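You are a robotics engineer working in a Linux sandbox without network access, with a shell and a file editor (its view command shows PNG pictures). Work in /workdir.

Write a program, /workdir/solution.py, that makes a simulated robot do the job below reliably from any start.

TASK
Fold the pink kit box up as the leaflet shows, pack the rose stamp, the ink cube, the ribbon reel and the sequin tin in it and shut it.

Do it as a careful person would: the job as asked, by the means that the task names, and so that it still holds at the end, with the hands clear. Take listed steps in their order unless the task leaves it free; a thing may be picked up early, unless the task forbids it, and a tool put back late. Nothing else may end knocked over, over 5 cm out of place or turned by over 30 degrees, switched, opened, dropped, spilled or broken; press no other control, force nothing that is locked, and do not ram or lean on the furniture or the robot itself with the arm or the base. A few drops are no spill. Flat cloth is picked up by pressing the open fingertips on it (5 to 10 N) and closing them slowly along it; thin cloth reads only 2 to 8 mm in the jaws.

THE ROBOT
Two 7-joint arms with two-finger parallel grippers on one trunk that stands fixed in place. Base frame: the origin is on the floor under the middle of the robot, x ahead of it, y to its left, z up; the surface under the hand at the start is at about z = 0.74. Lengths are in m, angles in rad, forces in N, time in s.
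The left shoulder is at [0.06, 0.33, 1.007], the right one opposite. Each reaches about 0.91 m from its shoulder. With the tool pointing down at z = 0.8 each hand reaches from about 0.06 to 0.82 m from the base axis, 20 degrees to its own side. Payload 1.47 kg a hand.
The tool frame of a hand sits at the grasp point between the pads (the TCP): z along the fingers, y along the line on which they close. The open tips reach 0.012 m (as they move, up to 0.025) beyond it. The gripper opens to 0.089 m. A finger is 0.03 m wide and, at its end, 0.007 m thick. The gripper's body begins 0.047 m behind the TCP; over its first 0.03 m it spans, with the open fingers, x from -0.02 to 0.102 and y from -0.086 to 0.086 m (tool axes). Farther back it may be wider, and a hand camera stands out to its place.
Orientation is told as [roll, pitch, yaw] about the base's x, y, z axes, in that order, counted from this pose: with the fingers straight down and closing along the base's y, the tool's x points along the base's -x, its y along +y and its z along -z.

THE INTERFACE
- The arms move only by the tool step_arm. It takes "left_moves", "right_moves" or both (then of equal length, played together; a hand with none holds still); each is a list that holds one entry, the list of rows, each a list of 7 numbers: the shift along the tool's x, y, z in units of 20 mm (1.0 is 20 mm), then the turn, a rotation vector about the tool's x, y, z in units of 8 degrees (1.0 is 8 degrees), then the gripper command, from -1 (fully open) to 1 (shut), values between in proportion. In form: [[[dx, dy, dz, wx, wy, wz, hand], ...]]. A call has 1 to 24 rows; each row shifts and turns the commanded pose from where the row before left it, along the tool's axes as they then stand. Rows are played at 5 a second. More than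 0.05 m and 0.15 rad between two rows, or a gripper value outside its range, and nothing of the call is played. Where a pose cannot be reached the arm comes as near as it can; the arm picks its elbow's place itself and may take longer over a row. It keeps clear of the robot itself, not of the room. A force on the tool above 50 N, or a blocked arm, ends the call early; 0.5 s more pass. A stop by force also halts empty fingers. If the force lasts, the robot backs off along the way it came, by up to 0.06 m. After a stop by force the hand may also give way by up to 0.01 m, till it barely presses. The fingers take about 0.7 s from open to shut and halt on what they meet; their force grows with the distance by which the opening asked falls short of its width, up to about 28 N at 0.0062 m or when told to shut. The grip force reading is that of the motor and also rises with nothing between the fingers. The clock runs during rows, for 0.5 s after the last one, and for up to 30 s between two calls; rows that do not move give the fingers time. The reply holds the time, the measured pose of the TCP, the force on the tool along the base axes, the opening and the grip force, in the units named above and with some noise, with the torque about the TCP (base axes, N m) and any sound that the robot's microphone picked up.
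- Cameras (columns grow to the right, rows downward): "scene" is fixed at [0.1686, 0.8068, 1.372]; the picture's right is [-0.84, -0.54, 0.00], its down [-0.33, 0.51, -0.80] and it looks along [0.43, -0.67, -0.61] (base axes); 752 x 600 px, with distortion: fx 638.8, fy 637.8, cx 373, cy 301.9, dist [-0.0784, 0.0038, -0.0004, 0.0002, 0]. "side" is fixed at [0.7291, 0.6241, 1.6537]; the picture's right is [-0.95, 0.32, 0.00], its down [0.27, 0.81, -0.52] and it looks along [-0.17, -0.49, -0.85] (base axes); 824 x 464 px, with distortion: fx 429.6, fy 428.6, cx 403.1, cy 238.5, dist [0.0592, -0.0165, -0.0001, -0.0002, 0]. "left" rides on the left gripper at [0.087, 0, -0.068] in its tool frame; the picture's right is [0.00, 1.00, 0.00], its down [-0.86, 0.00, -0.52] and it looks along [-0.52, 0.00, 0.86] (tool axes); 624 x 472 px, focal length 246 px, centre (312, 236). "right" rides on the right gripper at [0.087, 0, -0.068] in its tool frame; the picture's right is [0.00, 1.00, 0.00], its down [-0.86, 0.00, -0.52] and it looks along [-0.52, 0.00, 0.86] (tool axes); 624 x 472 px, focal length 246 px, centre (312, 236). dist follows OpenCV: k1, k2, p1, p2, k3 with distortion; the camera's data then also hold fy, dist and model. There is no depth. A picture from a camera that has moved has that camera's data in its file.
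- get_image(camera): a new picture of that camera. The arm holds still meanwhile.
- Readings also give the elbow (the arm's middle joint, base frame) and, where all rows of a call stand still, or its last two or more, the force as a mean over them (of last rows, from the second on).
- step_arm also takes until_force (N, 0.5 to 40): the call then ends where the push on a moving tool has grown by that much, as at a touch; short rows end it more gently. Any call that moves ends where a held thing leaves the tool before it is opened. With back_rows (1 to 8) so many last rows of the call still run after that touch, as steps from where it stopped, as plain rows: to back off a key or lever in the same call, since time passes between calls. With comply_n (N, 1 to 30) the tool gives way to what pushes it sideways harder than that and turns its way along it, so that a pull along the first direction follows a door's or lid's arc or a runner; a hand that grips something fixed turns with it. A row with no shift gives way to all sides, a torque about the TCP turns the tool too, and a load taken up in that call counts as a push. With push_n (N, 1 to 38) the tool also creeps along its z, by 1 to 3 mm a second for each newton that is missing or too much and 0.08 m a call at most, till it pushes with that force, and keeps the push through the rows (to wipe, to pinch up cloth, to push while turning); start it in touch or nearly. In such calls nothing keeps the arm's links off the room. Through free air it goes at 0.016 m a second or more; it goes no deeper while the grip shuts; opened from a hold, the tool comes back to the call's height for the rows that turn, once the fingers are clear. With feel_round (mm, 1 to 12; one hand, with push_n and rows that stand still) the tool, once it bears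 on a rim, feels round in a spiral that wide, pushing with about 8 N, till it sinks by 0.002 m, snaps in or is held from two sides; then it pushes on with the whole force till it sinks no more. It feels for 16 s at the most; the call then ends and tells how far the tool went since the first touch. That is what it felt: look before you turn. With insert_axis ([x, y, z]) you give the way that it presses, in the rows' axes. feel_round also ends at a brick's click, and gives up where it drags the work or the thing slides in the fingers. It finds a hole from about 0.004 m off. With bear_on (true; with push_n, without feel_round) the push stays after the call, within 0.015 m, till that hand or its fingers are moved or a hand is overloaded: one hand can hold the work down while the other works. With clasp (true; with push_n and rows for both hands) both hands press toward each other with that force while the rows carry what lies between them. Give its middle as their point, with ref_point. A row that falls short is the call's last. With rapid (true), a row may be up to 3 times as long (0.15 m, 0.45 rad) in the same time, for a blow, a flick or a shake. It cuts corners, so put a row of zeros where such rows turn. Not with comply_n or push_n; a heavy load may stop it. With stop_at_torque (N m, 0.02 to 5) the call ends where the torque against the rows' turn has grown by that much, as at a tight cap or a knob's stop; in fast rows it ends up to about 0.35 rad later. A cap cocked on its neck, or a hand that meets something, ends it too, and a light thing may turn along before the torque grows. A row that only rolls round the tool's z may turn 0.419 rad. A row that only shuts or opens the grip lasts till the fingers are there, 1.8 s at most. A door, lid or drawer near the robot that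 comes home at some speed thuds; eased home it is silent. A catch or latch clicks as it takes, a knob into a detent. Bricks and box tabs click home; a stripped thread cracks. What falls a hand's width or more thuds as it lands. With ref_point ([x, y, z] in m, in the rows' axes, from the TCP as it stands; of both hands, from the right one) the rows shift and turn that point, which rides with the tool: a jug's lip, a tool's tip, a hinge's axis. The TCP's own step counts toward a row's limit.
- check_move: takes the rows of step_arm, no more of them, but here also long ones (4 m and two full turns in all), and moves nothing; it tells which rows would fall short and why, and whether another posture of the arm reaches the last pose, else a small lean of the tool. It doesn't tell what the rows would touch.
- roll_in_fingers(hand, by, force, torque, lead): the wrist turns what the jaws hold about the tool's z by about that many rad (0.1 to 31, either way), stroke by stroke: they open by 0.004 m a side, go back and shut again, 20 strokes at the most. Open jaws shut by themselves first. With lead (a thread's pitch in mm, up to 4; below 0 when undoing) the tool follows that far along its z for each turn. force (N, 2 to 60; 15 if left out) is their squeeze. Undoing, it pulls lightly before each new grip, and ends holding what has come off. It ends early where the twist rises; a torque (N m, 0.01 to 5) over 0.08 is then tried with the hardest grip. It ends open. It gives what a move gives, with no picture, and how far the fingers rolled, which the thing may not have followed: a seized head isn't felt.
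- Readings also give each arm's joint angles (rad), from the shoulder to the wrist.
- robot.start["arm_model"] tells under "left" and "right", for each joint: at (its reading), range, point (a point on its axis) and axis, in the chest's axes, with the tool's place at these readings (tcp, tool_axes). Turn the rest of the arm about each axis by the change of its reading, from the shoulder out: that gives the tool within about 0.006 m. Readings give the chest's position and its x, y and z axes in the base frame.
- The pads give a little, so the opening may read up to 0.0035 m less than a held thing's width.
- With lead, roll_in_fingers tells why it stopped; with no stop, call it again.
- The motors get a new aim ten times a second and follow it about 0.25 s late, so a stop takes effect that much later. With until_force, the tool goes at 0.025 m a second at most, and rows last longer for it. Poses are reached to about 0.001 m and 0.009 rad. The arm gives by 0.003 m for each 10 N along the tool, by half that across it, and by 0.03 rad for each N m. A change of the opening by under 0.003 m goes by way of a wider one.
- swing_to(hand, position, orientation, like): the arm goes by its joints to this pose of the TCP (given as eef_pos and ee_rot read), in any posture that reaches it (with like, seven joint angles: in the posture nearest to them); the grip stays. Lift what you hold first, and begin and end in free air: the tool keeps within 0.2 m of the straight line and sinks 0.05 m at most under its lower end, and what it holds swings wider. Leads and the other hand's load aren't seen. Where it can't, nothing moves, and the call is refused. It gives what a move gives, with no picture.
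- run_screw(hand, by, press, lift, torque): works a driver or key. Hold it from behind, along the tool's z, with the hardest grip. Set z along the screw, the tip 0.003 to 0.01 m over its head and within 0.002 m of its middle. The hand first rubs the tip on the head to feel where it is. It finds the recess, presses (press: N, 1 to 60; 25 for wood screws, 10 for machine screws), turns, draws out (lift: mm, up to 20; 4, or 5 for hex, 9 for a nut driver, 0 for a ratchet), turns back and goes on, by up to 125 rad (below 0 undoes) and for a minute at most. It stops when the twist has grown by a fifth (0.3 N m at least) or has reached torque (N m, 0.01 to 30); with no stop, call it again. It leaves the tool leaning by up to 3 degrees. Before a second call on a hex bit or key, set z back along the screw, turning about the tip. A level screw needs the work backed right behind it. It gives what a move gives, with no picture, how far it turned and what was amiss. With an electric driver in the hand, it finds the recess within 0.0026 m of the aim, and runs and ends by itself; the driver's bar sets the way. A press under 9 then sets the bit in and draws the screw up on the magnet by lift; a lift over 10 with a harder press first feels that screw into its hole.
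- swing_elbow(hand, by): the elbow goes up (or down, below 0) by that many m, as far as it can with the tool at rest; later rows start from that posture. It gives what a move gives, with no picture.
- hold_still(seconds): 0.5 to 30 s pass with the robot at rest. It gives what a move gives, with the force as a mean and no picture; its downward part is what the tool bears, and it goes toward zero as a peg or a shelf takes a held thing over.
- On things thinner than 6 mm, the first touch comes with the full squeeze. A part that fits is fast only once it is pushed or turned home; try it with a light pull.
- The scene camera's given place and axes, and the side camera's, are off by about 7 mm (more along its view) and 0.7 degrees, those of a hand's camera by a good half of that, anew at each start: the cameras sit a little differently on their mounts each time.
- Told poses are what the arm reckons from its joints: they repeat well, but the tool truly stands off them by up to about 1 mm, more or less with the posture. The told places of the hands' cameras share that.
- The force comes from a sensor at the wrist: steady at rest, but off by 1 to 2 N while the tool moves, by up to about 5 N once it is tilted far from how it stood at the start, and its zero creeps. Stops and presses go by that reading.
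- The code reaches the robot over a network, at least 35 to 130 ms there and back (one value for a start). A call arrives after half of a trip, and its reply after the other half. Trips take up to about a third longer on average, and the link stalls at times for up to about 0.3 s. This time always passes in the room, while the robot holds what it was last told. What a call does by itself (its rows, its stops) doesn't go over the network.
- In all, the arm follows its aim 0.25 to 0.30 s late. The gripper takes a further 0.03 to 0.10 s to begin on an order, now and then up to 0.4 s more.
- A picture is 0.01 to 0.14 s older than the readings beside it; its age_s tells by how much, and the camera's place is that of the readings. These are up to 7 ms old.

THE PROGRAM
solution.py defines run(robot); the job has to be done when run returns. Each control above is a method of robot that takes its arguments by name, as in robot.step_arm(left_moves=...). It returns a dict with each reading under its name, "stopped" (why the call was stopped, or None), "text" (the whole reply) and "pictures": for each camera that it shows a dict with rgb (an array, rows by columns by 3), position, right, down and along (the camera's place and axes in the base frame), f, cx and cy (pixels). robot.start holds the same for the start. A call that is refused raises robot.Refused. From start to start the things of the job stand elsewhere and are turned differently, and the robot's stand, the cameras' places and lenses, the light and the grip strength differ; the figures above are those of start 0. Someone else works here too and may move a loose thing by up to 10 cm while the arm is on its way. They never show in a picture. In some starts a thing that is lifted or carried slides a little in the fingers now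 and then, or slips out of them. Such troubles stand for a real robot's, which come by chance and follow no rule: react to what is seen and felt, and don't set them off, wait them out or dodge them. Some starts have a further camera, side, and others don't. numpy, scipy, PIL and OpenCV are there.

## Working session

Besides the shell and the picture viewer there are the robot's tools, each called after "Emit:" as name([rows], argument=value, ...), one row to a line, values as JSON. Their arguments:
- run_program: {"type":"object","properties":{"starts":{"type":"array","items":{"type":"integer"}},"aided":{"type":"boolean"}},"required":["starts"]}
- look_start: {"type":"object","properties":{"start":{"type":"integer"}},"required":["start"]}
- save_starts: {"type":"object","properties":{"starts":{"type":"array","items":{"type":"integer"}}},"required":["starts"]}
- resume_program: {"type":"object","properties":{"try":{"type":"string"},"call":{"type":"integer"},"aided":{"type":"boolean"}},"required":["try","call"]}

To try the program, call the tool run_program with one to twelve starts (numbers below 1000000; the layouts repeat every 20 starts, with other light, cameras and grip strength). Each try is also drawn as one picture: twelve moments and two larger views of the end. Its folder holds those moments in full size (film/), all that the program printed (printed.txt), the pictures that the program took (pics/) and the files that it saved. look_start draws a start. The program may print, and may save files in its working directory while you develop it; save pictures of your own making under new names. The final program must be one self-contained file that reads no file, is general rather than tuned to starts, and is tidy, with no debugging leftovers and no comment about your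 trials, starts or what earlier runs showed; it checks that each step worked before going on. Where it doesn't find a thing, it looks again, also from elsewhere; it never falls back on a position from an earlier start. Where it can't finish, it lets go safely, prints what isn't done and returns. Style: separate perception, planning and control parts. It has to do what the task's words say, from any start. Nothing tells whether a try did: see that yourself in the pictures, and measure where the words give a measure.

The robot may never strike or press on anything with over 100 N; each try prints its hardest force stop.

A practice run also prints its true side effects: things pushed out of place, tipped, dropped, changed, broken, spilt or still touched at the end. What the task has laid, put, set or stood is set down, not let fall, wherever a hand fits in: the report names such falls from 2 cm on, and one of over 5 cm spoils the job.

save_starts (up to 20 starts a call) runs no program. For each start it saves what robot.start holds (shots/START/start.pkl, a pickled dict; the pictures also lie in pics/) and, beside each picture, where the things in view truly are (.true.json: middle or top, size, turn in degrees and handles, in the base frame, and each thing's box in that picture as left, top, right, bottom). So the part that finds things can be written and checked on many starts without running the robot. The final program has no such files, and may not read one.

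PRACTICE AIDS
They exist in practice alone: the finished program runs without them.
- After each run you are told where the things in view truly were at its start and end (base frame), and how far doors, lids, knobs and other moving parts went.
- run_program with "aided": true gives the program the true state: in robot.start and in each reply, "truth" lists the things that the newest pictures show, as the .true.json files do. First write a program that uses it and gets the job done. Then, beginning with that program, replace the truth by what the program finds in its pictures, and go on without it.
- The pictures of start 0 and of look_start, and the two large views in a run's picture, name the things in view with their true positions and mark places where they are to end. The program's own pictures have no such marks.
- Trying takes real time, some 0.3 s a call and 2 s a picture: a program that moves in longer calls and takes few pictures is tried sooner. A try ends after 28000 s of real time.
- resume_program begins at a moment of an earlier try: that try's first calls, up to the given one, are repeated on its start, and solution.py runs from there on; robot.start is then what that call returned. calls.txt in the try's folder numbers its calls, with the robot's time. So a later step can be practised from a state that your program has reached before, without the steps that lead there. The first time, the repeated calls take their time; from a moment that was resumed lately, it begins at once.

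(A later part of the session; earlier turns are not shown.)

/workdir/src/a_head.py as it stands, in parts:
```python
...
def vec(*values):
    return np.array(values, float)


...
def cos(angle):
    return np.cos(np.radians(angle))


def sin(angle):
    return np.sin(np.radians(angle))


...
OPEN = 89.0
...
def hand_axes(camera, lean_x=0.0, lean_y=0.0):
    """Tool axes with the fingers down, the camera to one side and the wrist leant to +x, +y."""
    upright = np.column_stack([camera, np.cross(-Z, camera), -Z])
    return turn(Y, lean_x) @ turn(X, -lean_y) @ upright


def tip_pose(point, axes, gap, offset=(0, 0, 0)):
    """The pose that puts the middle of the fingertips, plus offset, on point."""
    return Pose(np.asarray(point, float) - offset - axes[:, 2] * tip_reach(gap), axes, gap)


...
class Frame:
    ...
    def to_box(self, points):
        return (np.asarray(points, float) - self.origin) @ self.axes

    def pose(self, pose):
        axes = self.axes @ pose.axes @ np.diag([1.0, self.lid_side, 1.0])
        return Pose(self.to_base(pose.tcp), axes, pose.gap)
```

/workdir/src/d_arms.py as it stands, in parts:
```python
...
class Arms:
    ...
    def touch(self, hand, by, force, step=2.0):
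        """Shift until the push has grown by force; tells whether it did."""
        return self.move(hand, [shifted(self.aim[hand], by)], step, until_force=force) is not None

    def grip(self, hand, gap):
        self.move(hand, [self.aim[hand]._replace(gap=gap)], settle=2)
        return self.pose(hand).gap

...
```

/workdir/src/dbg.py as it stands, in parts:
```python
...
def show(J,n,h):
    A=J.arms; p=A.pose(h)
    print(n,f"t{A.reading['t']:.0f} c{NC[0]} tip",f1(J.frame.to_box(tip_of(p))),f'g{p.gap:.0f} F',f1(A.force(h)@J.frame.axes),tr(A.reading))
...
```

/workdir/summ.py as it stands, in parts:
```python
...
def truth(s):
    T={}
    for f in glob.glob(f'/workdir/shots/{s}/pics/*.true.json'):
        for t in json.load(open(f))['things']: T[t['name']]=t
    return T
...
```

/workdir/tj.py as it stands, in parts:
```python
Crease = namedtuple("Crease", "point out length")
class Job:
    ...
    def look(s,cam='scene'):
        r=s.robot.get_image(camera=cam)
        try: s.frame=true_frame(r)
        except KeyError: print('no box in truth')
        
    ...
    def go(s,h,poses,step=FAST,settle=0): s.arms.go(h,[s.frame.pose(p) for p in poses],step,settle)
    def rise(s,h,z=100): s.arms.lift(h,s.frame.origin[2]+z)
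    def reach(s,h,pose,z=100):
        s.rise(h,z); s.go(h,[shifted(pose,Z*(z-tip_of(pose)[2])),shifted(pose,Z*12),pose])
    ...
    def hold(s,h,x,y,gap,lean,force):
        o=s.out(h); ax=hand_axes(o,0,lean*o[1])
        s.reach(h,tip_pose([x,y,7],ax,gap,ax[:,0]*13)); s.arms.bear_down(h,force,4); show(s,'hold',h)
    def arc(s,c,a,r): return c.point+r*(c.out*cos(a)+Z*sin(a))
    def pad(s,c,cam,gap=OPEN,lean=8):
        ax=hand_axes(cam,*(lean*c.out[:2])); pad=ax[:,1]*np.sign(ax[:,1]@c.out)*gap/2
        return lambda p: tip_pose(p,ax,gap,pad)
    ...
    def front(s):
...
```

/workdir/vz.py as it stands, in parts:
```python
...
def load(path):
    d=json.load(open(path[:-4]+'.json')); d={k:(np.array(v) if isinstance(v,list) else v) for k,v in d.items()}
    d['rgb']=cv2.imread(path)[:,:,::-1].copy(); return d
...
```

```bash
cd /workdir && cat src/a_head.py src/d_arms.py src/dbg.py
```

```text
"""Fold the pink kit box, pack four things in it and shut it.

Lengths are in mm and angles in degrees, except at the robot's interface.
"""
import re
from collections import namedtuple

import cv2
import numpy as np
from scipy import ndimage
from scipy.spatial.transform import Rotation


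class Trouble(Exception):
    """A step did not work."""


# =============================================================================
# Geometry
# =============================================================================

X, Y, Z = np.eye(3)


def vec(*values):
    return np.array(values, float)


def unit(v):
    return v / np.linalg.norm(v, axis=-1, keepdims=True)


def cos(angle):
    return np.cos(np.radians(angle))


def sin(angle):
    return np.sin(np.radians(angle))


def wrap(angle, period=360.0):
    return (angle + period / 2) % period - period / 2


def heading(v):
    return np.degrees(np.arctan2(v[1], v[0]))


def turn(axis, angle):
    return cv2.Rodrigues(np.radians(angle) * np.asarray(axis, float))[0]


OPEN = 89.0
FINGER_HALF_WIDTH = 15.0
FINGER_END = 6.5

Pose = namedtuple("Pose", "tcp axes gap")


def tip_reach(gap):
    """How far the fingertips stand beyond the TCP; they ride on 55 mm links."""
    return np.sqrt(55.0 ** 2 - (gap / 2 - 9.0) ** 2) - 29.9


def hand_axes(camera, lean_x=0.0, lean_y=0.0):
    """Tool axes with the fingers down, the camera to one side and the wrist leant to +x, +y."""
    upright = np.column_stack([camera, np.cross(-Z, camera), -Z])
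    return turn(Y, lean_x) @ turn(X, -lean_y) @ upright


def tip_pose(point, axes, gap, offset=(0, 0, 0)):
    """The pose that puts the middle of the fingertips, plus offset, on point."""
    return Pose(np.asarray(point, float) - offset - axes[:, 2] * tip_reach(gap), axes, gap)


def tip_of(pose):
    return pose.tcp + pose.axes[:, 2] * tip_reach(pose.gap)


def shifted(pose, by):
    return pose._replace(tcp=pose.tcp + by)


SIDES = {"left": 1, "right": -1}


def shoulder(hand):
    return vec(60, 330 * SIDES[hand], 1007)


def spare_reach(hand, pose):
    """How much farther from its shoulder the wrist could be (base frame)."""
    to_flange = pose.tcp - 247 * pose.axes[:, 2] - shoulder(hand)
    along = to_flange @ pose.axes[:, 2]
    return 648 - np.hypot(along, np.sqrt(to_flange @ to_flange - along ** 2) - 76)


class Frame:
    """The box's frame: origin on the table under its floor, y to the lid, x away from the robot.

    The blank is symmetric, so with the lid on the robot's right the frame is a mirrored one.
    """

    def __init__(self, origin, yaw, lid_side):
        self.origin, self.yaw, self.lid_side = np.array(origin, float), yaw, lid_side
        self.axes = turn(Z, yaw) @ np.diag([1.0, lid_side, 1.0])

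    def to_base(self, points):
        return np.asarray(points, float) @ self.axes.T + self.origin

    def to_box(self, points):
        return (np.asarray(points, float) - self.origin) @ self.axes

    def pose(self, pose):
        axes = self.axes @ pose.axes @ np.diag([1.0, self.lid_side, 1.0])
        return Pose(self.to_base(pose.tcp), axes, pose.gap)


# =============================================================================
# Control: the arms
# =============================================================================

TOOL_DOWN = np.diag([-1.0, 1.0, -1.0])
FAST, SLOW = 35.0, 6.0  # mm a row
ROW_TURN = 7.5  # degrees a row


def subdivide(start, poses, step):
    """The poses, with enough others between them for each to be one row from the last."""
    path = []
    for a, b in zip([start] + list(poses), poses):
        twist = Rotation.from_matrix(a.axes.T @ b.axes).as_rotvec(degrees=True)
        count = np.ceil(max(np.linalg.norm(b.tcp - a.tcp) / step, np.linalg.norm(twist) / ROW_TURN, 1))
        path += [Pose(a.tcp + t * (b.tcp - a.tcp), a.axes @ turn(twist, t), a.gap + t * (b.gap - a.gap))
                 for t in np.arange(1, count + 1) / count]
    return path


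class Arms:
    """Moves the hands through absolute poses in the base frame."""

    def __init__(self, robot):
        self.robot = robot
        self.reading = robot.start
        self.aim = {hand: self.pose(hand) for hand in SIDES}
        self.unloaded = {}
        self.clicks = 0

    def pose(self, hand):
        axes = Rotation.from_euler("xyz", self.reading[hand + "_ee_rot"]).as_matrix() @ TOOL_DOWN
        gap = float(np.clip(1000 * self.reading[hand + "_finger_gap"], 0, OPEN))
        return Pose(1000 * np.array(self.reading[hand + "_eef_pos"]), axes, gap)

    def force(self, hand):
        return np.array(self.reading[hand + "_wrist_force"])

    def _note(self, reading):
        self.reading = reading
        self.clicks += "click" in reading["text"]

    def _rows(self, hand, path):
        """The rows that lead from the hand's aim through a path of near poses."""
        rows = []
        for last, pose in zip([self.aim[hand]] + path, path):
            twist = Rotation.from_matrix(last.axes.T @ pose.axes).as_rotvec(degrees=True)
            grip = np.clip(1 - 2 * pose.gap / OPEN, -1, 1)
            rows.append(np.r_[last.axes.T @ (pose.tcp - last.tcp) / 20, twist / 8, grip].tolist())
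        return rows

    def play(self, paths, carrying=False, **options):
        """Play equally long paths, one for each hand; returns why it was stopped, or None."""
        total, done = len(next(iter(paths.values()))), 0
        while done < total:
            count = (total - done) % 24 or 24
            moves = {hand + "_moves": [self._rows(hand, path[done:done + count])] for hand, path in paths.items()}
            self._note(self.robot.step_arm(**moves, **options))
            stopped = self.reading["stopped"]
            row = re.search(r"row (\d+)", stopped or "")
            done += int(np.clip(int(row[1]), 1, count)) if row else count
            if "out of reach" in self.reading["text"]:
                stopped = stopped or "a pose was out of reach"
            for hand, path in paths.items():
                self.aim[hand] = self.pose(hand)._replace(gap=path[done - 1].gap) if stopped else path[done - 1]
            if stopped and (carrying or "left the tool" not in stopped):
                return stopped
        return None

    def move(self, hand, poses, step=FAST, settle=0, **options):
        """Go through the poses and rest for some rows; returns why it was stopped, or None."""
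        return self.play({hand: subdivide(self.aim[hand], poses, step) + [poses[-1]] * settle}, **options)

    def go(self, hand, poses, step=FAST, settle=0):
        """A move that has to arrive."""
        stopped = self.move(hand, poses, step, settle)
        if stopped:
            raise Trouble(stopped)

    def shift(self, hand, by, step=FAST, settle=0):
        self.go(hand, [shifted(self.aim[hand], by)], step, settle)

    def touch(self, hand, by, force, step=2.0):
        """Shift until the push has grown by force; tells whether it did."""
        return self.move(hand, [shifted(self.aim[hand], by)], step, until_force=force) is not None

    def grip(self, hand, gap):
        self.move(hand, [self.aim[hand]._replace(gap=gap)], settle=2)
        return self.pose(hand).gap

    def bear_down(self, hand, force, air):
        """Come down through air mm, press, and keep the push while the other hand works.

        A loaded wrist gives outward, which would drag the work: the aim draws back as it presses.
        """
        zero = self.force(hand)
        near = shifted(self.aim[hand], -air * Z)
        outward = unit((near.tcp - shoulder(hand)) * (X + Y))
        self.go(hand, [near, shifted(near, -force * (0.4 * Z + 0.25 * outward))], 3.0)
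        for _ in range(3):
            drag = (self.force(hand) - zero) * (X + Y)
            self.move(hand, [shifted(self.aim[hand], 0.8 * drag)], 2.0, 2, push_n=force, bear_on=True,
                      insert_axis=(near.axes.T @ -Z).tolist())
            if np.linalg.norm((self.force(hand) - zero)[:2]) < 2.0:
                break
        self.unloaded[hand] = near

    def lift(self, hand, height):
        """Raise the fingertips to this z at least, first easing off any push."""
        poses = [self.unloaded.pop(hand)] if hand in self.unloaded else []
        start = (poses or [self.aim[hand]])[0]
        if height > tip_of(start)[2] + 1:
            path = subdivide(self.aim[hand], poses + [shifted(start, 4 * Z)], 5.0) if poses else []
            self.go(hand, path + [shifted(start, (height - tip_of(start)[2]) * Z)], settle=1)
            self.aim[hand] = self.pose(hand)._replace(gap=start.gap)

    def swing(self, hand, pose):
        """Go through free air into the posture with the elbow up."""
        side = SIDES[hand]
        wrist = pose.tcp - 250 * pose.axes[:, 2] - shoulder(hand)
        inward = -side * heading(wrist)
        roll = wrap(inward + side * heading(pose.axes[:, 0]))
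        stretch = (np.linalg.norm(wrist[:2]) - 400) / 200
        like = [np.radians(inward), 0.1 + 0.6 * stretch, 0, 2.1 - 0.8 * stretch, 0, 1.0, np.radians(roll)]
        self._note(self.robot.swing_to(
            hand=hand, position=(pose.tcp / 1000).tolist(), like=[float(q) for q in like],
            orientation=Rotation.from_matrix(pose.axes @ TOOL_DOWN).as_euler("xyz").tolist()))
        if self.reading["stopped"]:
            self.aim[hand] = self.pose(hand)._replace(gap=self.aim[hand].gap)
            raise Trouble(self.reading["stopped"])
        self.aim[hand] = pose._replace(gap=self.aim[hand].gap)


SH={'inner wall':'IW','wall top':'WT','front wall':'FW','back wall':'BW','lid':'LID','lid flap':'FL','left lid wing':'LW','right lid wing':'RW','left side':'LS','right side':'RS','left front ear':'LFE','right front ear':'RFE','left back ear':'LBE','right back ear':'RBE'}
PREV={}
def tr(r):
    o={};b=''
    for t in r.get('truth',[]):
        if 'now' in t and t['name'][13:] in SH: o[SH[t['name'][13:]]]=t['now']
        if t['name']=='pink kit box': b=f"box {t['centre'][0]*1000:.0f},{t['centre'][1]*1000:.0f},{t['yaw']:.0f}"+(f" tilt{t['tilt']}" if t['tilt'] else '')
    return b+' '+' '.join(f'{k}={o[k]:.0f}' for k in SH.values() if k in o and abs(o[k]-PREV.get(k,0))>1.4 and not PREV.update({k:o[k]}))
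def true_frame(r):
    T={t['name']:t for t in r['truth']}; b=T['pink kit box']; yaw=b['yaw']
    ls=1 if abs(yaw)<90 else -1
    return Frame([b['centre'][0]*1000,b['centre'][1]*1000,740.3],wrap(yaw,180),ls)
def f1(v): return ','.join(f'{x:.1f}' for x in v)
def show(J,n,h):
    A=J.arms; p=A.pose(h)
    print(n,f"t{A.reading['t']:.0f} c{NC[0]} tip",f1(J.frame.to_box(tip_of(p))),f'g{p.gap:.0f} F',f1(A.force(h)@J.frame.axes),tr(A.reading))
NC=[0]
def spy(robot):
    class R:
        start=robot.start; Refused=robot.Refused
        def __getattr__(s,k):
            def f(**kw):
                r=getattr(robot,k)(**kw); NC[0]+=1
                for l in r['text'].split('\n'):
                    if not l.startswith(('t:','left_','right_','chest','taken','stops so','hardest')) and 'joints allow' not in l and 'as was asked' not in l and l.strip(): print(f'  [{NC[0]}]',l[:170])
                return r
            return f
    return R()
```

```bash
cd /workdir && cat tj.py t2.py t3.py mk.sh vz.py summ.py; ls; ls runs; ls runs/013*; cat runs/013*/printed.txt | tail -60
```

```text
Crease = namedtuple("Crease", "point out length")
class Job:
    def __init__(s,robot):
        s.robot=robot; s.arms=Arms(robot); s.look()
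        s.L,s.F=('left','right') if s.frame.lid_side>0 else ('right','left')
    def look(s,cam='scene'):
        r=s.robot.get_image(camera=cam)
        try: s.frame=true_frame(r)
        except KeyError: print('no box in truth')
        
    def out(s,h): return Y if h==s.L else -Y
    def go(s,h,poses,step=FAST,settle=0): s.arms.go(h,[s.frame.pose(p) for p in poses],step,settle)
    def rise(s,h,z=100): s.arms.lift(h,s.frame.origin[2]+z)
    def reach(s,h,pose,z=100):
        s.rise(h,z); s.go(h,[shifted(pose,Z*(z-tip_of(pose)[2])),shifted(pose,Z*12),pose])
    def park(s,h,y):
        s.rise(h); s.arms.swing(h,s.frame.pose(tip_pose([0,y,170],hand_axes(s.out(h)),OPEN)))
    def hold(s,h,x,y,gap,lean,force):
        o=s.out(h); ax=hand_axes(o,0,lean*o[1])
        s.reach(h,tip_pose([x,y,7],ax,gap,ax[:,0]*13)); s.arms.bear_down(h,force,4); show(s,'hold',h)
    def arc(s,c,a,r): return c.point+r*(c.out*cos(a)+Z*sin(a))
    def pad(s,c,cam,gap=OPEN,lean=8):
        ax=hand_axes(cam,*(lean*c.out[:2])); pad=ax[:,1]*np.sign(ax[:,1]@c.out)*gap/2
        return lambda p: tip_pose(p,ax,gap,pad)
    def nail(s,h,c,P,arc=((0,-10),(5,-12),(15,-12),(32,-10))):
        s.reach(h,P(s.arc(c,0,c.length+8)+6*Z),80); s.look(h)
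        s.arms.touch(h,-12*Z,3,1.0)
        z=s.frame.to_box(s.arms.pose(h).tcp)[2]-P(c.point).tcp[2]
        s.go(h,[P(s.arc(c,a,c.length+d)+Z*(z+.1)) for a,d in((0,5),)+arc],4,2); show(s,'nail',h)
        s.go(h,[P(s.arc(c,a,c.length+10)) for a in np.linspace(arc[-1][0]-5,4,4)],15); show(s,'rel',h)
        return z
    def fold(s,h,c,P,to,z0,r1):
        L=c.length
        s.go(h,[P(s.arc(c,0,L+10)+Z*4),P(s.arc(c,0,L+6)+Z*z0)],15)
        s.go(h,[P(s.arc(c,0,L-4)+Z*z0)]+[P(s.arc(c,a,L-7)+Z*min(z0,0)*(1-a/45)) for a in(10,20,30)],5,2); show(s,'30',h)
        s.go(h,[P(s.arc(c,a,np.interp(a,[40,90],[L-7,r1]))) for a in np.linspace(40,to,10)],7,2); show(s,'to',h)
        s.go(h,[P(s.arc(c,a,r)) for a,r in((to-20,r1),(100,r1+5),(60,c.length+10))],12); show(s,'rel',h)
        s.rise(h,80)
    def side(s,sx):
        s.hold(s.L,-22*sx,65,OPEN,18,26)
        c=Crease(vec(84*sx,-62,0),X*sx,52); P=s.pad(c,-Y)
        if sx>0: z=s.nail(s.F,c._replace(point=vec(84,-10,0)),P)+.5
        else: z=-6; s.reach(s.F,P(s.arc(c,0,62)+6*Z),80); s.look(s.F)
        s.fold(s.F,c,P,150,z,42)
    def ear(s,h,sx):
        o=s.out(h); ax=hand_axes(o); up=vec(sx*cos(72),0,sin(72)); n=np.cross(up,Y)*sx
        hinge=vec(84*sx,0,1.5)+86*o+22*up
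        P=lambda a,r=40: tip_pose(hinge+r*(o*cos(a)+n*sin(a)),ax,0)
        s.reach(h,tip_pose(hinge+38*o+32*sx*X,ax,0),90)
        s.go(h,[P(a) for a in np.linspace(0,152,11)],12,1); show(s,'ear',h)
        s.go(h,[P(140,50),P(120,55)],12); s.rise(h,90); show(s,'rel',h)
    def shove(s,goal):
        f=s.frame; dyaw=goal.yaw-f.yaw
        mid=vec(0,80,0)
        def at(t):
            g=Frame([0,0,0],f.yaw+t*dyaw,f.lid_side); g.origin=(1-t)*f.to_base(mid)+t*goal.to_base(mid)-g.to_base(mid); return g
        pts=np.array([[x,y,0] for x in np.linspace(-110,110,6) for y in np.linspace(-160,320,12)])
        v=unit((at(.55).to_base(pts)-at(.45).to_base(pts))@at(.5).axes); Fx,Fy,_=v.mean(0); M=np.cross(pts,v).mean(0)[2]
        def score(k):
            m=M-Fy*85*(k[0] if Fy>0 else k[1])
            fx=np.linalg.solve([[1,1],[155,-300]],[Fx,m]); return min(-fx*k)
        k=max([np.array([a,b]) for a in(1,-1) for b in(1,-1)],key=score); print('corners',k,score(k))
        paths={}
        for h,sx,y in((s.F,k[0],-160),(s.L,k[1],313)):
            o=s.out(h)
            for lean in range(0,41,4):
                ax=hand_axes(o,-lean); off=ax[:,1]*np.sign(ax[0,1])*FINGER_END*-sx; off[2]=-abs(off[2])
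                p=tip_pose([80.5*sx,y,0.6],ax,0,off); p0=shifted(p,7*(sx*X+o))
                if spare_reach(h,f.pose(shifted(p0,50*Z)))>12: break
            s.reach(h,p0,50); show(s,f'corner {lean}',h)
            paths[h]=[f.pose(shifted(p,3*(sx*X+o)))]+[at(t).pose(p) for t in np.linspace(0,1,20)]+[goal.pose(p)]*2+[goal.pose(p0)]
        print(s.arms.play(paths))
        for h in paths: s.rise(h)
        s.look(); print('goal',goal.origin,goal.yaw,'now',s.frame.origin,s.frame.yaw)
    def front(s):
        F=s.F
        s.hold(s.L,0,38,60,22,22)
        c=Crease(vec(0,-89,0),-Y,107)
        P=s.pad(c,X)
        z=s.nail(F,c,P,((0,-9),(5,-10),(15,-10),(30,-10),(40,-11)))
        s.go(F,[P(s.arc(c,0,113)+Z*(z+.5))],15)
        s.go(F,[P(s.arc(c,0,101)+Z*(z+.5))],5); show(s,'in',F)
        for a in(15,30,45,58):
            s.go(F,[P(s.arc(c,a-7,100)),P(s.arc(c,a,100))],8); show(s,f'a{a}',F)
        s.go(F,[P(s.arc(c,a,r)) for a,r in((45,102),(30,120))],15); show(s,'rel',F)
        ax=hand_axes(X,0,-30); P=lambda p: tip_pose(p,ax,0,-ax[:,1]*FINGER_END)
        s.rise(F,85); s.go(F,[P(s.arc(c,0,130)+Z*85)],settle=3)
        s.go(F,[P(s.arc(c,7,125)),P(s.arc(c,9,98))],15); show(s,'in',F)
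        s.go(F,[P(s.arc(c,a,np.interp(a,[0,30,90],[98,96,93]))) for a in np.linspace(15,90,10)],14,1); show(s,'up',F)
        def roll(phi,lean,yo):
            ax=hand_axes(X,0,-lean); w=-ax[:,1]
            p=vec(0,-89+7*sin(phi/2),52.5+7*cos(phi/2))+33*vec(0,sin(phi),cos(phi))+3.5*vec(0,-cos(phi),sin(phi))
            gap=np.clip((p[1]-yo)/cos(lean)-3.2,0,OPEN)
            return tip_pose(p,ax,gap,w*(gap/2+3.2))
        for a in((20,30,-100),(45,30,-100),(70,30,-97),(90,30,-94),(105,26,-91),(120,22,-90),(135,17,-90),(150,10,-90),(165,4,-90),(180,0,-90)):
            s.go(F,[roll(*a)],6,2); show(s,f'roll{a[0]}',F)
        s.arms.grip(F,0); show(s,'shut',F)
        s.arms.grip(F,30); show(s,'open',F); s.rise(F)
def run(robot):
    J=Job(spy(robot)); L,F=J.L,J.F; A=J.arms
    J.park(L,200); J.park(F,-200)
    J.shove(Frame([447+95,-80,740.3],0,1)); J.side(1); J.side(-1); J.look('side')
    J.ear(F,-1); J.ear(F,1)
    J.rise(L); J.hold(F,0,-150,OPEN,10,25); J.look(L)
    J.ear(L,1); J.ear(L,-1); J.rise(F); J.look('side')
    J.front(); J.look(F); J.look(L)
def run(robot):
    J=Job(spy(robot)); L,F=J.L,J.F; A=J.arms
    J.front(); J.look(F); J.look(L)
cd /workdir; cat src/a_head.py src/d_arms.py src/dbg.py "$@" > solution.py; python3 -c "import solution"; date
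import numpy as np,cv2,json,pickle
def load(path):
    d=json.load(open(path[:-4]+'.json')); d={k:(np.array(v) if isinstance(v,list) else v) for k,v in d.items()}
    d['rgb']=cv2.imread(path)[:,:,::-1].copy(); return d
def proj(p,X):
    X=np.asarray(X,float)-p['position']; z=X@p['along']; x=X@p['right']/z; y=X@p['down']/z
    if 'dist' in p:
        k1,k2,p1,p2,k3=p['dist']; r=x*x+y*y; s=1+k1*r+k2*r*r+k3*r**3
        x,y=x*s+2*p1*x*y+p2*(r+2*x*x),y*s+p1*(r+2*y*y)+2*p2*x*y
    u=np.stack([p['f']*x+p['cx'],p.get('fy',p['f'])*y+p['cy']],-1); u[z<=0]=-1e4
    return u
def ortho(p,c,yaw,xr,yr,res,z):
    # picture: up = +x, left = +y
    xs=np.arange(xr[1],xr[0],-res); ys=np.arange(yr[1],yr[0],-res)
    X,Y=np.meshgrid(xs,ys,indexing='ij'); a=np.radians(yaw)
    P=np.stack([c[0]+X*np.cos(a)-Y*np.sin(a),c[1]+X*np.sin(a)+Y*np.cos(a),np.full_like(X,z)],-1)
    u=proj(p,P).astype(np.float32)
    return cv2.remap(p['rgb'][:,:,::-1].copy(),u[...,0],u[...,1],cv2.INTER_CUBIC)
def tile(ims,n,out,w=None):
    ims=[cv2.imread(i) if isinstance(i,str) else i for i in ims]
    if w: ims=[cv2.resize(i,(w,int(i.shape[0]*w/i.shape[1])),interpolation=cv2.INTER_AREA) for i in ims]
    H=max(i.shape[0] for i in ims);W=max(i.shape[1] for i in ims)
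    C=np.zeros((H*((len(ims)+n-1)//n),W*n,3),np.uint8)
    for k,i in enumerate(ims): C[k//n*H:k//n*H+i.shape[0],k%n*W:k%n*W+i.shape[1]]=i
    cv2.imwrite(out,C)
import json,glob,pickle,numpy as np
def truth(s):
    T={}
    for f in glob.glob(f'/workdir/shots/{s}/pics/*.true.json'):
        for t in json.load(open(f))['things']: T[t['name']]=t
    return T
if __name__=='__main__':
  for s in range(20):
    T=truth(s); d=pickle.load(open(f'shots/{s}/start.pkl','rb'))
    print(s,list(d['pictures']),d['left_eef_pos'],d['right_eef_pos'],d['chest position'],d['pictures']['scene']['position'])
    for n,t in T.items():
        if 'moves' not in t: print('   ',n,t.get('centre',t.get('top')),t['size'],t['yaw'],t.get('foot_top_z'))
    print('   ',[n.replace('pink kit box ','') for n,t in T.items() if 'moves' in t])
e1.py
e2.py
e3.py
lib0.py
mk.sh
pics
runs
shots
solution.py
src
start0
summ.py
t1.py
t2.py
t3.py
tj.py
v
vz.py
002_start0
003_start11
004_start0
005_start0
006_start0
007_start0
008_start0
009_start0
010_start0
011_start7
012_start7
013_start7
calls.txt
film
film.png
pics
printed.txt
solution.py
hold t134 c6 tip -2.2,25.9,7.7 g62 F -1.0,-0.1,21.3 box 542,-83,0 LS=62 RS=63 LFE=84 RFE=85 LBE=85 RBE=87
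nail t146 c11 tip 0.6,-119.6,68.4 g89 F 0.1,0.1,0.0 box 542,-83,0 
rel t148 c12 tip 0.1,-162.6,13.7 g89 F -0.1,0.2,0.3 box 542,-83,0 
in t150 c14 tip 0.3,-150.9,6.7 g89 F -0.4,-5.4,0.0 box 542,-83,0 
a15 t152 c15 tip 0.3,-146.6,31.2 g89 F -0.4,-5.4,0.1 box 542,-83,0 IW=7 WT=7 FW=7
a30 t153 c16 tip 0.2,-135.9,55.5 g89 F -0.3,-4.6,0.7 box 542,-83,0 IW=11 WT=13 FW=16
a45 t154 c17 tip 1.0,-119.5,77.1 g89 F -1.2,-4.6,1.9 box 542,-83,0 IW=13 WT=14 FW=29
a58 t156 c18 tip 1.0,-101.7,92.2 g89 F -1.2,-4.0,3.4 box 542,-83,0 FW=41
rel t157 c19 tip 0.0,-150.3,65.5 g89 F 0.3,0.4,0.2 box 542,-83,0 IW=0 WT=0 FW=15
in t162 c22 tip -0.0,-191.5,11.5 g0 F -0.1,-0.8,-0.1 box 542,-83,0 FW=18
up t165 c23 tip -0.1,-94.2,89.8 g0 F -0.2,-0.8,-0.4 box 542,-83,0 IW=6 WT=7 FW=86 LFE=87 RFE=87
roll20 t166 c24 tip 0.2,-91.2,85.1 g20 F 0.3,-0.9,0.8 box 542,-83,0 FW=93 LFE=97 RFE=97
roll45 t168 c25 tip 0.4,-84.0,75.0 g37 F -0.3,-1.6,2.6 box 542,-83,0 IW=9 WT=10 FW=99 LFE=111 RFE=112
roll70 t169 c26 tip 0.6,-75.8,62.0 g46 F 0.4,-0.7,4.4 box 542,-83,0 IW=12 WT=20 FW=105 RS=61 LFE=128 RFE=129
roll90 t171 c27 tip 1.1,-71.7,51.3 g48 F 0.0,0.8,6.7 box 542,-83,0 WT=29 FW=110 LS=60 LFE=146 RFE=146
roll105 t172 c28 tip 1.2,-68.7,45.1 g43 F 0.2,1.9,7.0 box 542,-83,0 WT=49 RS=59
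roll120 t174 c29 tip 1.5,-67.9,38.7 g38 F 0.7,3.8,6.6 box 542,-83,0 IW=10 WT=74 LFE=158 RFE=158
roll135 t175 c30 tip 1.1,-70.9,32.4 g33 F -0.1,2.0,6.3 box 542,-83,0 IW=8 WT=104 FW=106 LFE=169 RFE=169
roll150 t176 c31 tip 0.9,-72.7,28.9 g26 F -0.8,2.8,7.8 box 542,-83,0 WT=123 FW=104 LFE=170
roll165 t177 c32 tip 0.9,-75.6,30.8 g20 F -4.4,3.1,15.7 box 542,-83,0 IW=3 WT=134 FW=98 LFE=169
roll180 t178 c33 tip 0.9,-79.2,31.7 g17 F -7.8,1.6,24.1 box 542,-83,0 IW=-5 WT=146 FW=94 LFE=167 RFE=167
shut t179 c34 tip 1.0,-79.4,31.7 g17 F -7.0,1.7,23.0 box 542,-83,0 
open t182 c35 tip 0.8,-82.4,32.4 g30 F -0.2,0.0,0.0 box 542,-83,0 IW=5 WT=144 FW=87 LFE=164 RFE=164
```

View /workdir/runs/013_start7/film.png

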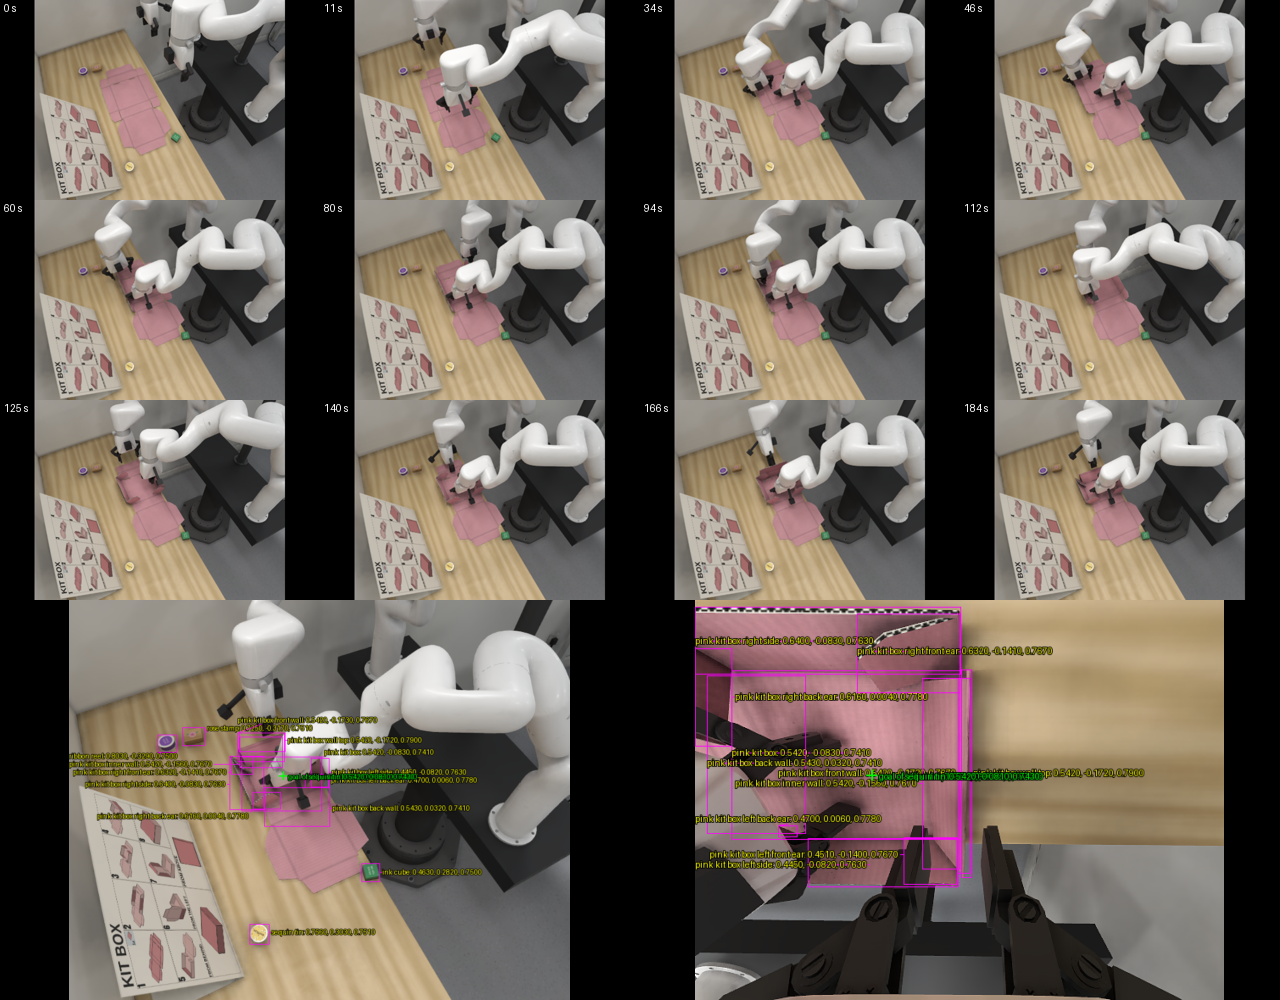

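View /workdir/start0/pics/000_scene.png

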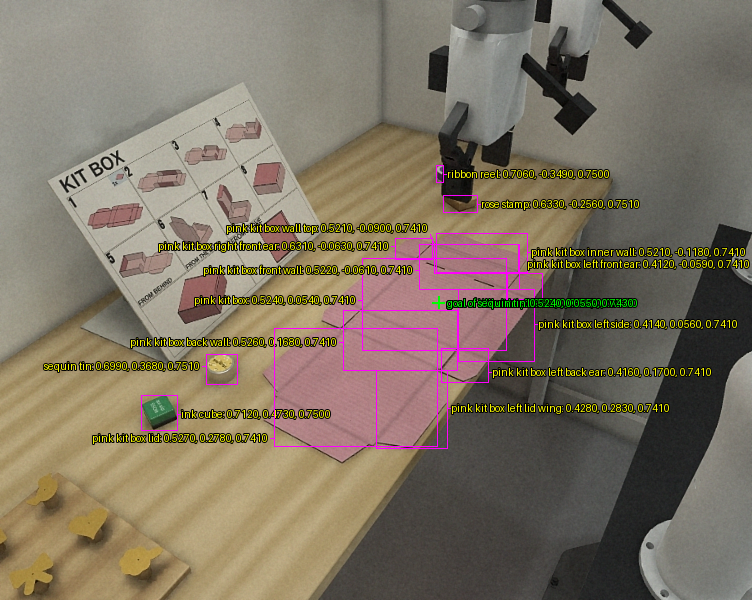

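```bash
cd /workdir && python3 -c "
import json
d=json.load(open('shots/0/pics/000_scene.true.json')) if __import__('os').path.exists('shots/0/pics/000_scene.true.json') else None
import glob
print(glob.glob('shots/0/pics/*'))
from summ import truth
for n,t in truth(0).items(): print(n,json.dumps(t)[:420])
"
```

```text
['shots/0/pics/000_scene.png', 'shots/0/pics/000_left.json', 'shots/0/pics/000_left.png', 'shots/0/pics/000_side.true.json', 'shots/0/pics/000_scene.json', 'shots/0/pics/000_scene.true.json', 'shots/0/pics/000_right.true.json', 'shots/0/pics/000_right.png', 'shots/0/pics/000_left.true.json', 'shots/0/pics/000_side.json', 'shots/0/pics/000_right.json', 'shots/0/pics/000_side.png']
pink kit box {"name": "pink kit box", "centre": [0.524, 0.054, 0.741], "size": [0.168, 0.178, 0.003], "yaw": -1.0, "tilt": 0, "foot_top_z": [0.74, 0.743], "box": [152, 171, 269, 257]}
rose stamp {"name": "rose stamp", "centre": [0.633, -0.256, 0.751], "size": [0.056, 0.044, 0.022], "yaw": -27.0, "tilt": 0, "foot_top_z": [0.74, 0.762], "box": [54, 255, 86, 286]}
pink kit box inside {"name": "pink kit box inside", "top": [0.524, 0.055, 0.743], "size": [0.141, 0.141], "yaw": -1.0}
ink cube {"name": "ink cube", "centre": [0.712, 0.473, 0.75], "size": [0.034, 0.034, 0.021], "yaw": -23.0, "tilt": 0, "foot_top_z": [0.74, 0.761]}
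ribbon reel {"name": "ribbon reel", "centre": [0.706, -0.349, 0.75], "size": [0.05, 0.05, 0.02], "yaw": 157.0, "tilt": 0, "foot_top_z": [0.74, 0.76], "box": [27, 285, 63, 309]}
sequin tin {"name": "sequin tin", "centre": [0.699, 0.368, 0.751], "size": [0.041, 0.041, 0.022], "yaw": -4.0, "tilt": 0, "foot_top_z": [0.74, 0.762], "box": [368, 283, 389, 303]}
pink kit box inner wall {"name": "pink kit box inner wall", "centre": [0.521, -0.118, 0.741], "handles": [[0.52, -0.135, 0.741]], "moves": "turns", "axis": [-1.0, 0.02, 0.0], "pivot": [0.521, -0.093, 0.741], "now": -0.0, "shut_open": [90.0, 0.0], "box": [87, 173, 149, 255]}
pink kit box left front ear {"name": "pink kit box left front ear", "centre": [0.412, -0.059, 0.741], "handles": [[0.422, -0.082, 0.741]], "moves": "turns", "axis": [-1.0, 0.02, 0.0], "pivot": [0.412, -0.03, 0.741], "now": -0.0, "shut_open": [90.0, 0.0], "box": [106, 140, 153, 170]}
pink kit box left back ear {"name": "pink kit box left back ear", "centre": [0.416, 0.17, 0.741], "handles": [[0.427, 0.192, 0.741]], "moves": "turns", "axis": [1.0, -0.02, 0.0], "pivot": [0.415, 0.141, 0.741], "now": 0.0, "shut_open": [90.0, 0.0], "box": [256, 142, 295, 172]}
pink kit box wall top {"name": "pink kit box wall top", "centre": [0.521, -0.09, 0.741], "moves": "turns", "axis": [-1.0, 0.02, 0.0], "pivot": [0.521, -0.086, 0.741], "now": -0.0, "shut_open": [90.0, 0.0], "box": [116, 173, 152, 255]}
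pink kit box left lid wing {"name": "pink kit box left lid wing", "centre": [0.428, 0.283, 0.741], "handles": [[0.413, 0.295, 0.741]], "moves": "turns", "axis": [0.02, 1.0, 0.0], "pivot": [0.448, 0.279, 0.741], "now": 0.0, "shut_open": [90.0, 0.0], "box": [297, 150, 391, 178]}
pink kit box front wall {"name": "pink kit box front wall", "centre": [0.522, -0.061, 0.741], "moves": "turns", "axis": [-1.0, 0.02, 0.0], "pivot": [0.522, -0.035, 0.741], "now": -0.0, "shut_open": [90.0, 0.0], "box": [119, 170, 179, 257]}
pink kit box back wall {"name": "pink kit box back wall", "centre": [0.526, 0.168, 0.741], "moves": "turns", "axis": [1.0, -0.02, 0.0], "pivot": [0.525, 0.143, 0.741], "now": -0.0, "shut_open": [90.0, 0.0], "box": [261, 173, 296, 258]}
pink kit box lid {"name": "pink kit box lid", "centre": [0.527, 0.278, 0.741], "moves": "turns", "axis": [1.0, -0.02, 0.0], "pivot": [0.526, 0.194, 0.741], "now": 0.0, "shut_open": [90.0, 0.0], "box": [293, 176, 395, 257]}
pink kit box left side {"name": "pink kit box left side", "centre": [0.414, 0.056, 0.741], "moves": "turns", "axis": [0.02, 1.0, 0.0], "pivot": [0.44, 0.055, 0.741], "now": -0.0, "shut_open": [90.0, 0.0], "box": [143, 139, 260, 174]}
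pink kit box right front ear {"name": "pink kit box right front ear", "centre": [0.631, -0.063, 0.741], "handles": [[0.626, -0.086, 0.741]], "moves": "turns", "axis": [-1.0, 0.02, 0.0], "pivot": [0.632, -0.034, 0.741], "now": -0.0, "shut_open": [90.0, 0.0], "box": [151, 257, 187, 276]}
```

```bash
cd /workdir
python3 - <<'E'
s=open('tj.py').read()
s=s[:s.index('    def front(s):')]+'''    def front(s):
        F=s.F
        s.hold(s.L,0,50,60,25,22)
        c=Crease(vec(0,-89,0),-Y,107)
        P=s.pad(c,X)
        s.reach(F,P(s.arc(c,0,c.length+8)+6*Z),80)
        s.arms.touch(F,-12*Z,3,1.0)
        z=s.frame.to_box(s.arms.pose(F).tcp)[2]-P(c.point).tcp[2]
        s.go(F,[P(s.arc(c,0,113)+Z*(z+.5)),P(s.arc(c,0,101)+Z*(z+.5))],5,1); show(s,'in',F)
        s.go(F,[P(s.arc(c,a,100)) for a in (3,8,15,30)],6); show(s,'a30',F)
        s.go(F,[s.pad(c,X,g,l)(s.arc(c,a,r)) for a,r,g,l in ((45,100,80,8),(58,99,65,10),(68,97,50,14),(75,90,35,15),(75,72,20,15))],8); show(s,'up',F)
        u=lambda a: vec(0,-cos(a),sin(a)); H=vec(0,-89,1.5)
        def strad(fw,ab,gap=5,d=14): return tip_pose(H+58*u(fw)+d*u(ab),hand_axes(X,0,ab-90),gap)
        s.go(F,[strad(75,75)],8,3); show(s,'strad',F)
        for fw,ab in((55,85),(35,95),(20,105),(10,120)):
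            s.go(F,[strad(fw,ab)],8); show(s,f'cr{fw},{ab}',F)
        s.look('side')
        s.go(F,[strad(25,100),strad(38,88),strad(38,88,25),strad(38,88,25,65)],12); show(s,'rel',F)
        def roll(fw,wt,iw,lean,off=3.5,d=30):
            ax=hand_axes(X,0,-lean); w=-ax[:,1]; ab=fw+wt+iw
            p=H+51*u(fw)+7*u(fw+wt)+d*u(ab)+off*u(ab-90)
            gap=np.clip(((p-H)@u(fw+90)+2.5)/(w@u(fw+90))-3.2,0,OPEN)
            return tip_pose(p,ax,gap,w*(gap/2+3.2))
        s.go(F,[roll(30,0,47,30,20,70),roll(30,0,47,30,15)],20); show(s,'behind',F)
        for a in((38,0,47,30),(50,4,55,30),(62,7,63,30),(74,10,72,30),(84,13,83,30),(86,28,86,26),(87,45,88,20),(88,60,90,12),(89,72,95,5),(90,85,95,0)):
            s.go(F,[roll(*a)],7); show(s,f'roll{a}',F)
        s.arms.grip(F,0); show(s,'shut',F)
        s.arms.grip(F,30); show(s,'open',F); s.rise(F)
'''
open('tj.py','w').write(s)
E
sh mk.sh tj.py t3.py
```

```text
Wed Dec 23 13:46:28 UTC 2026
```

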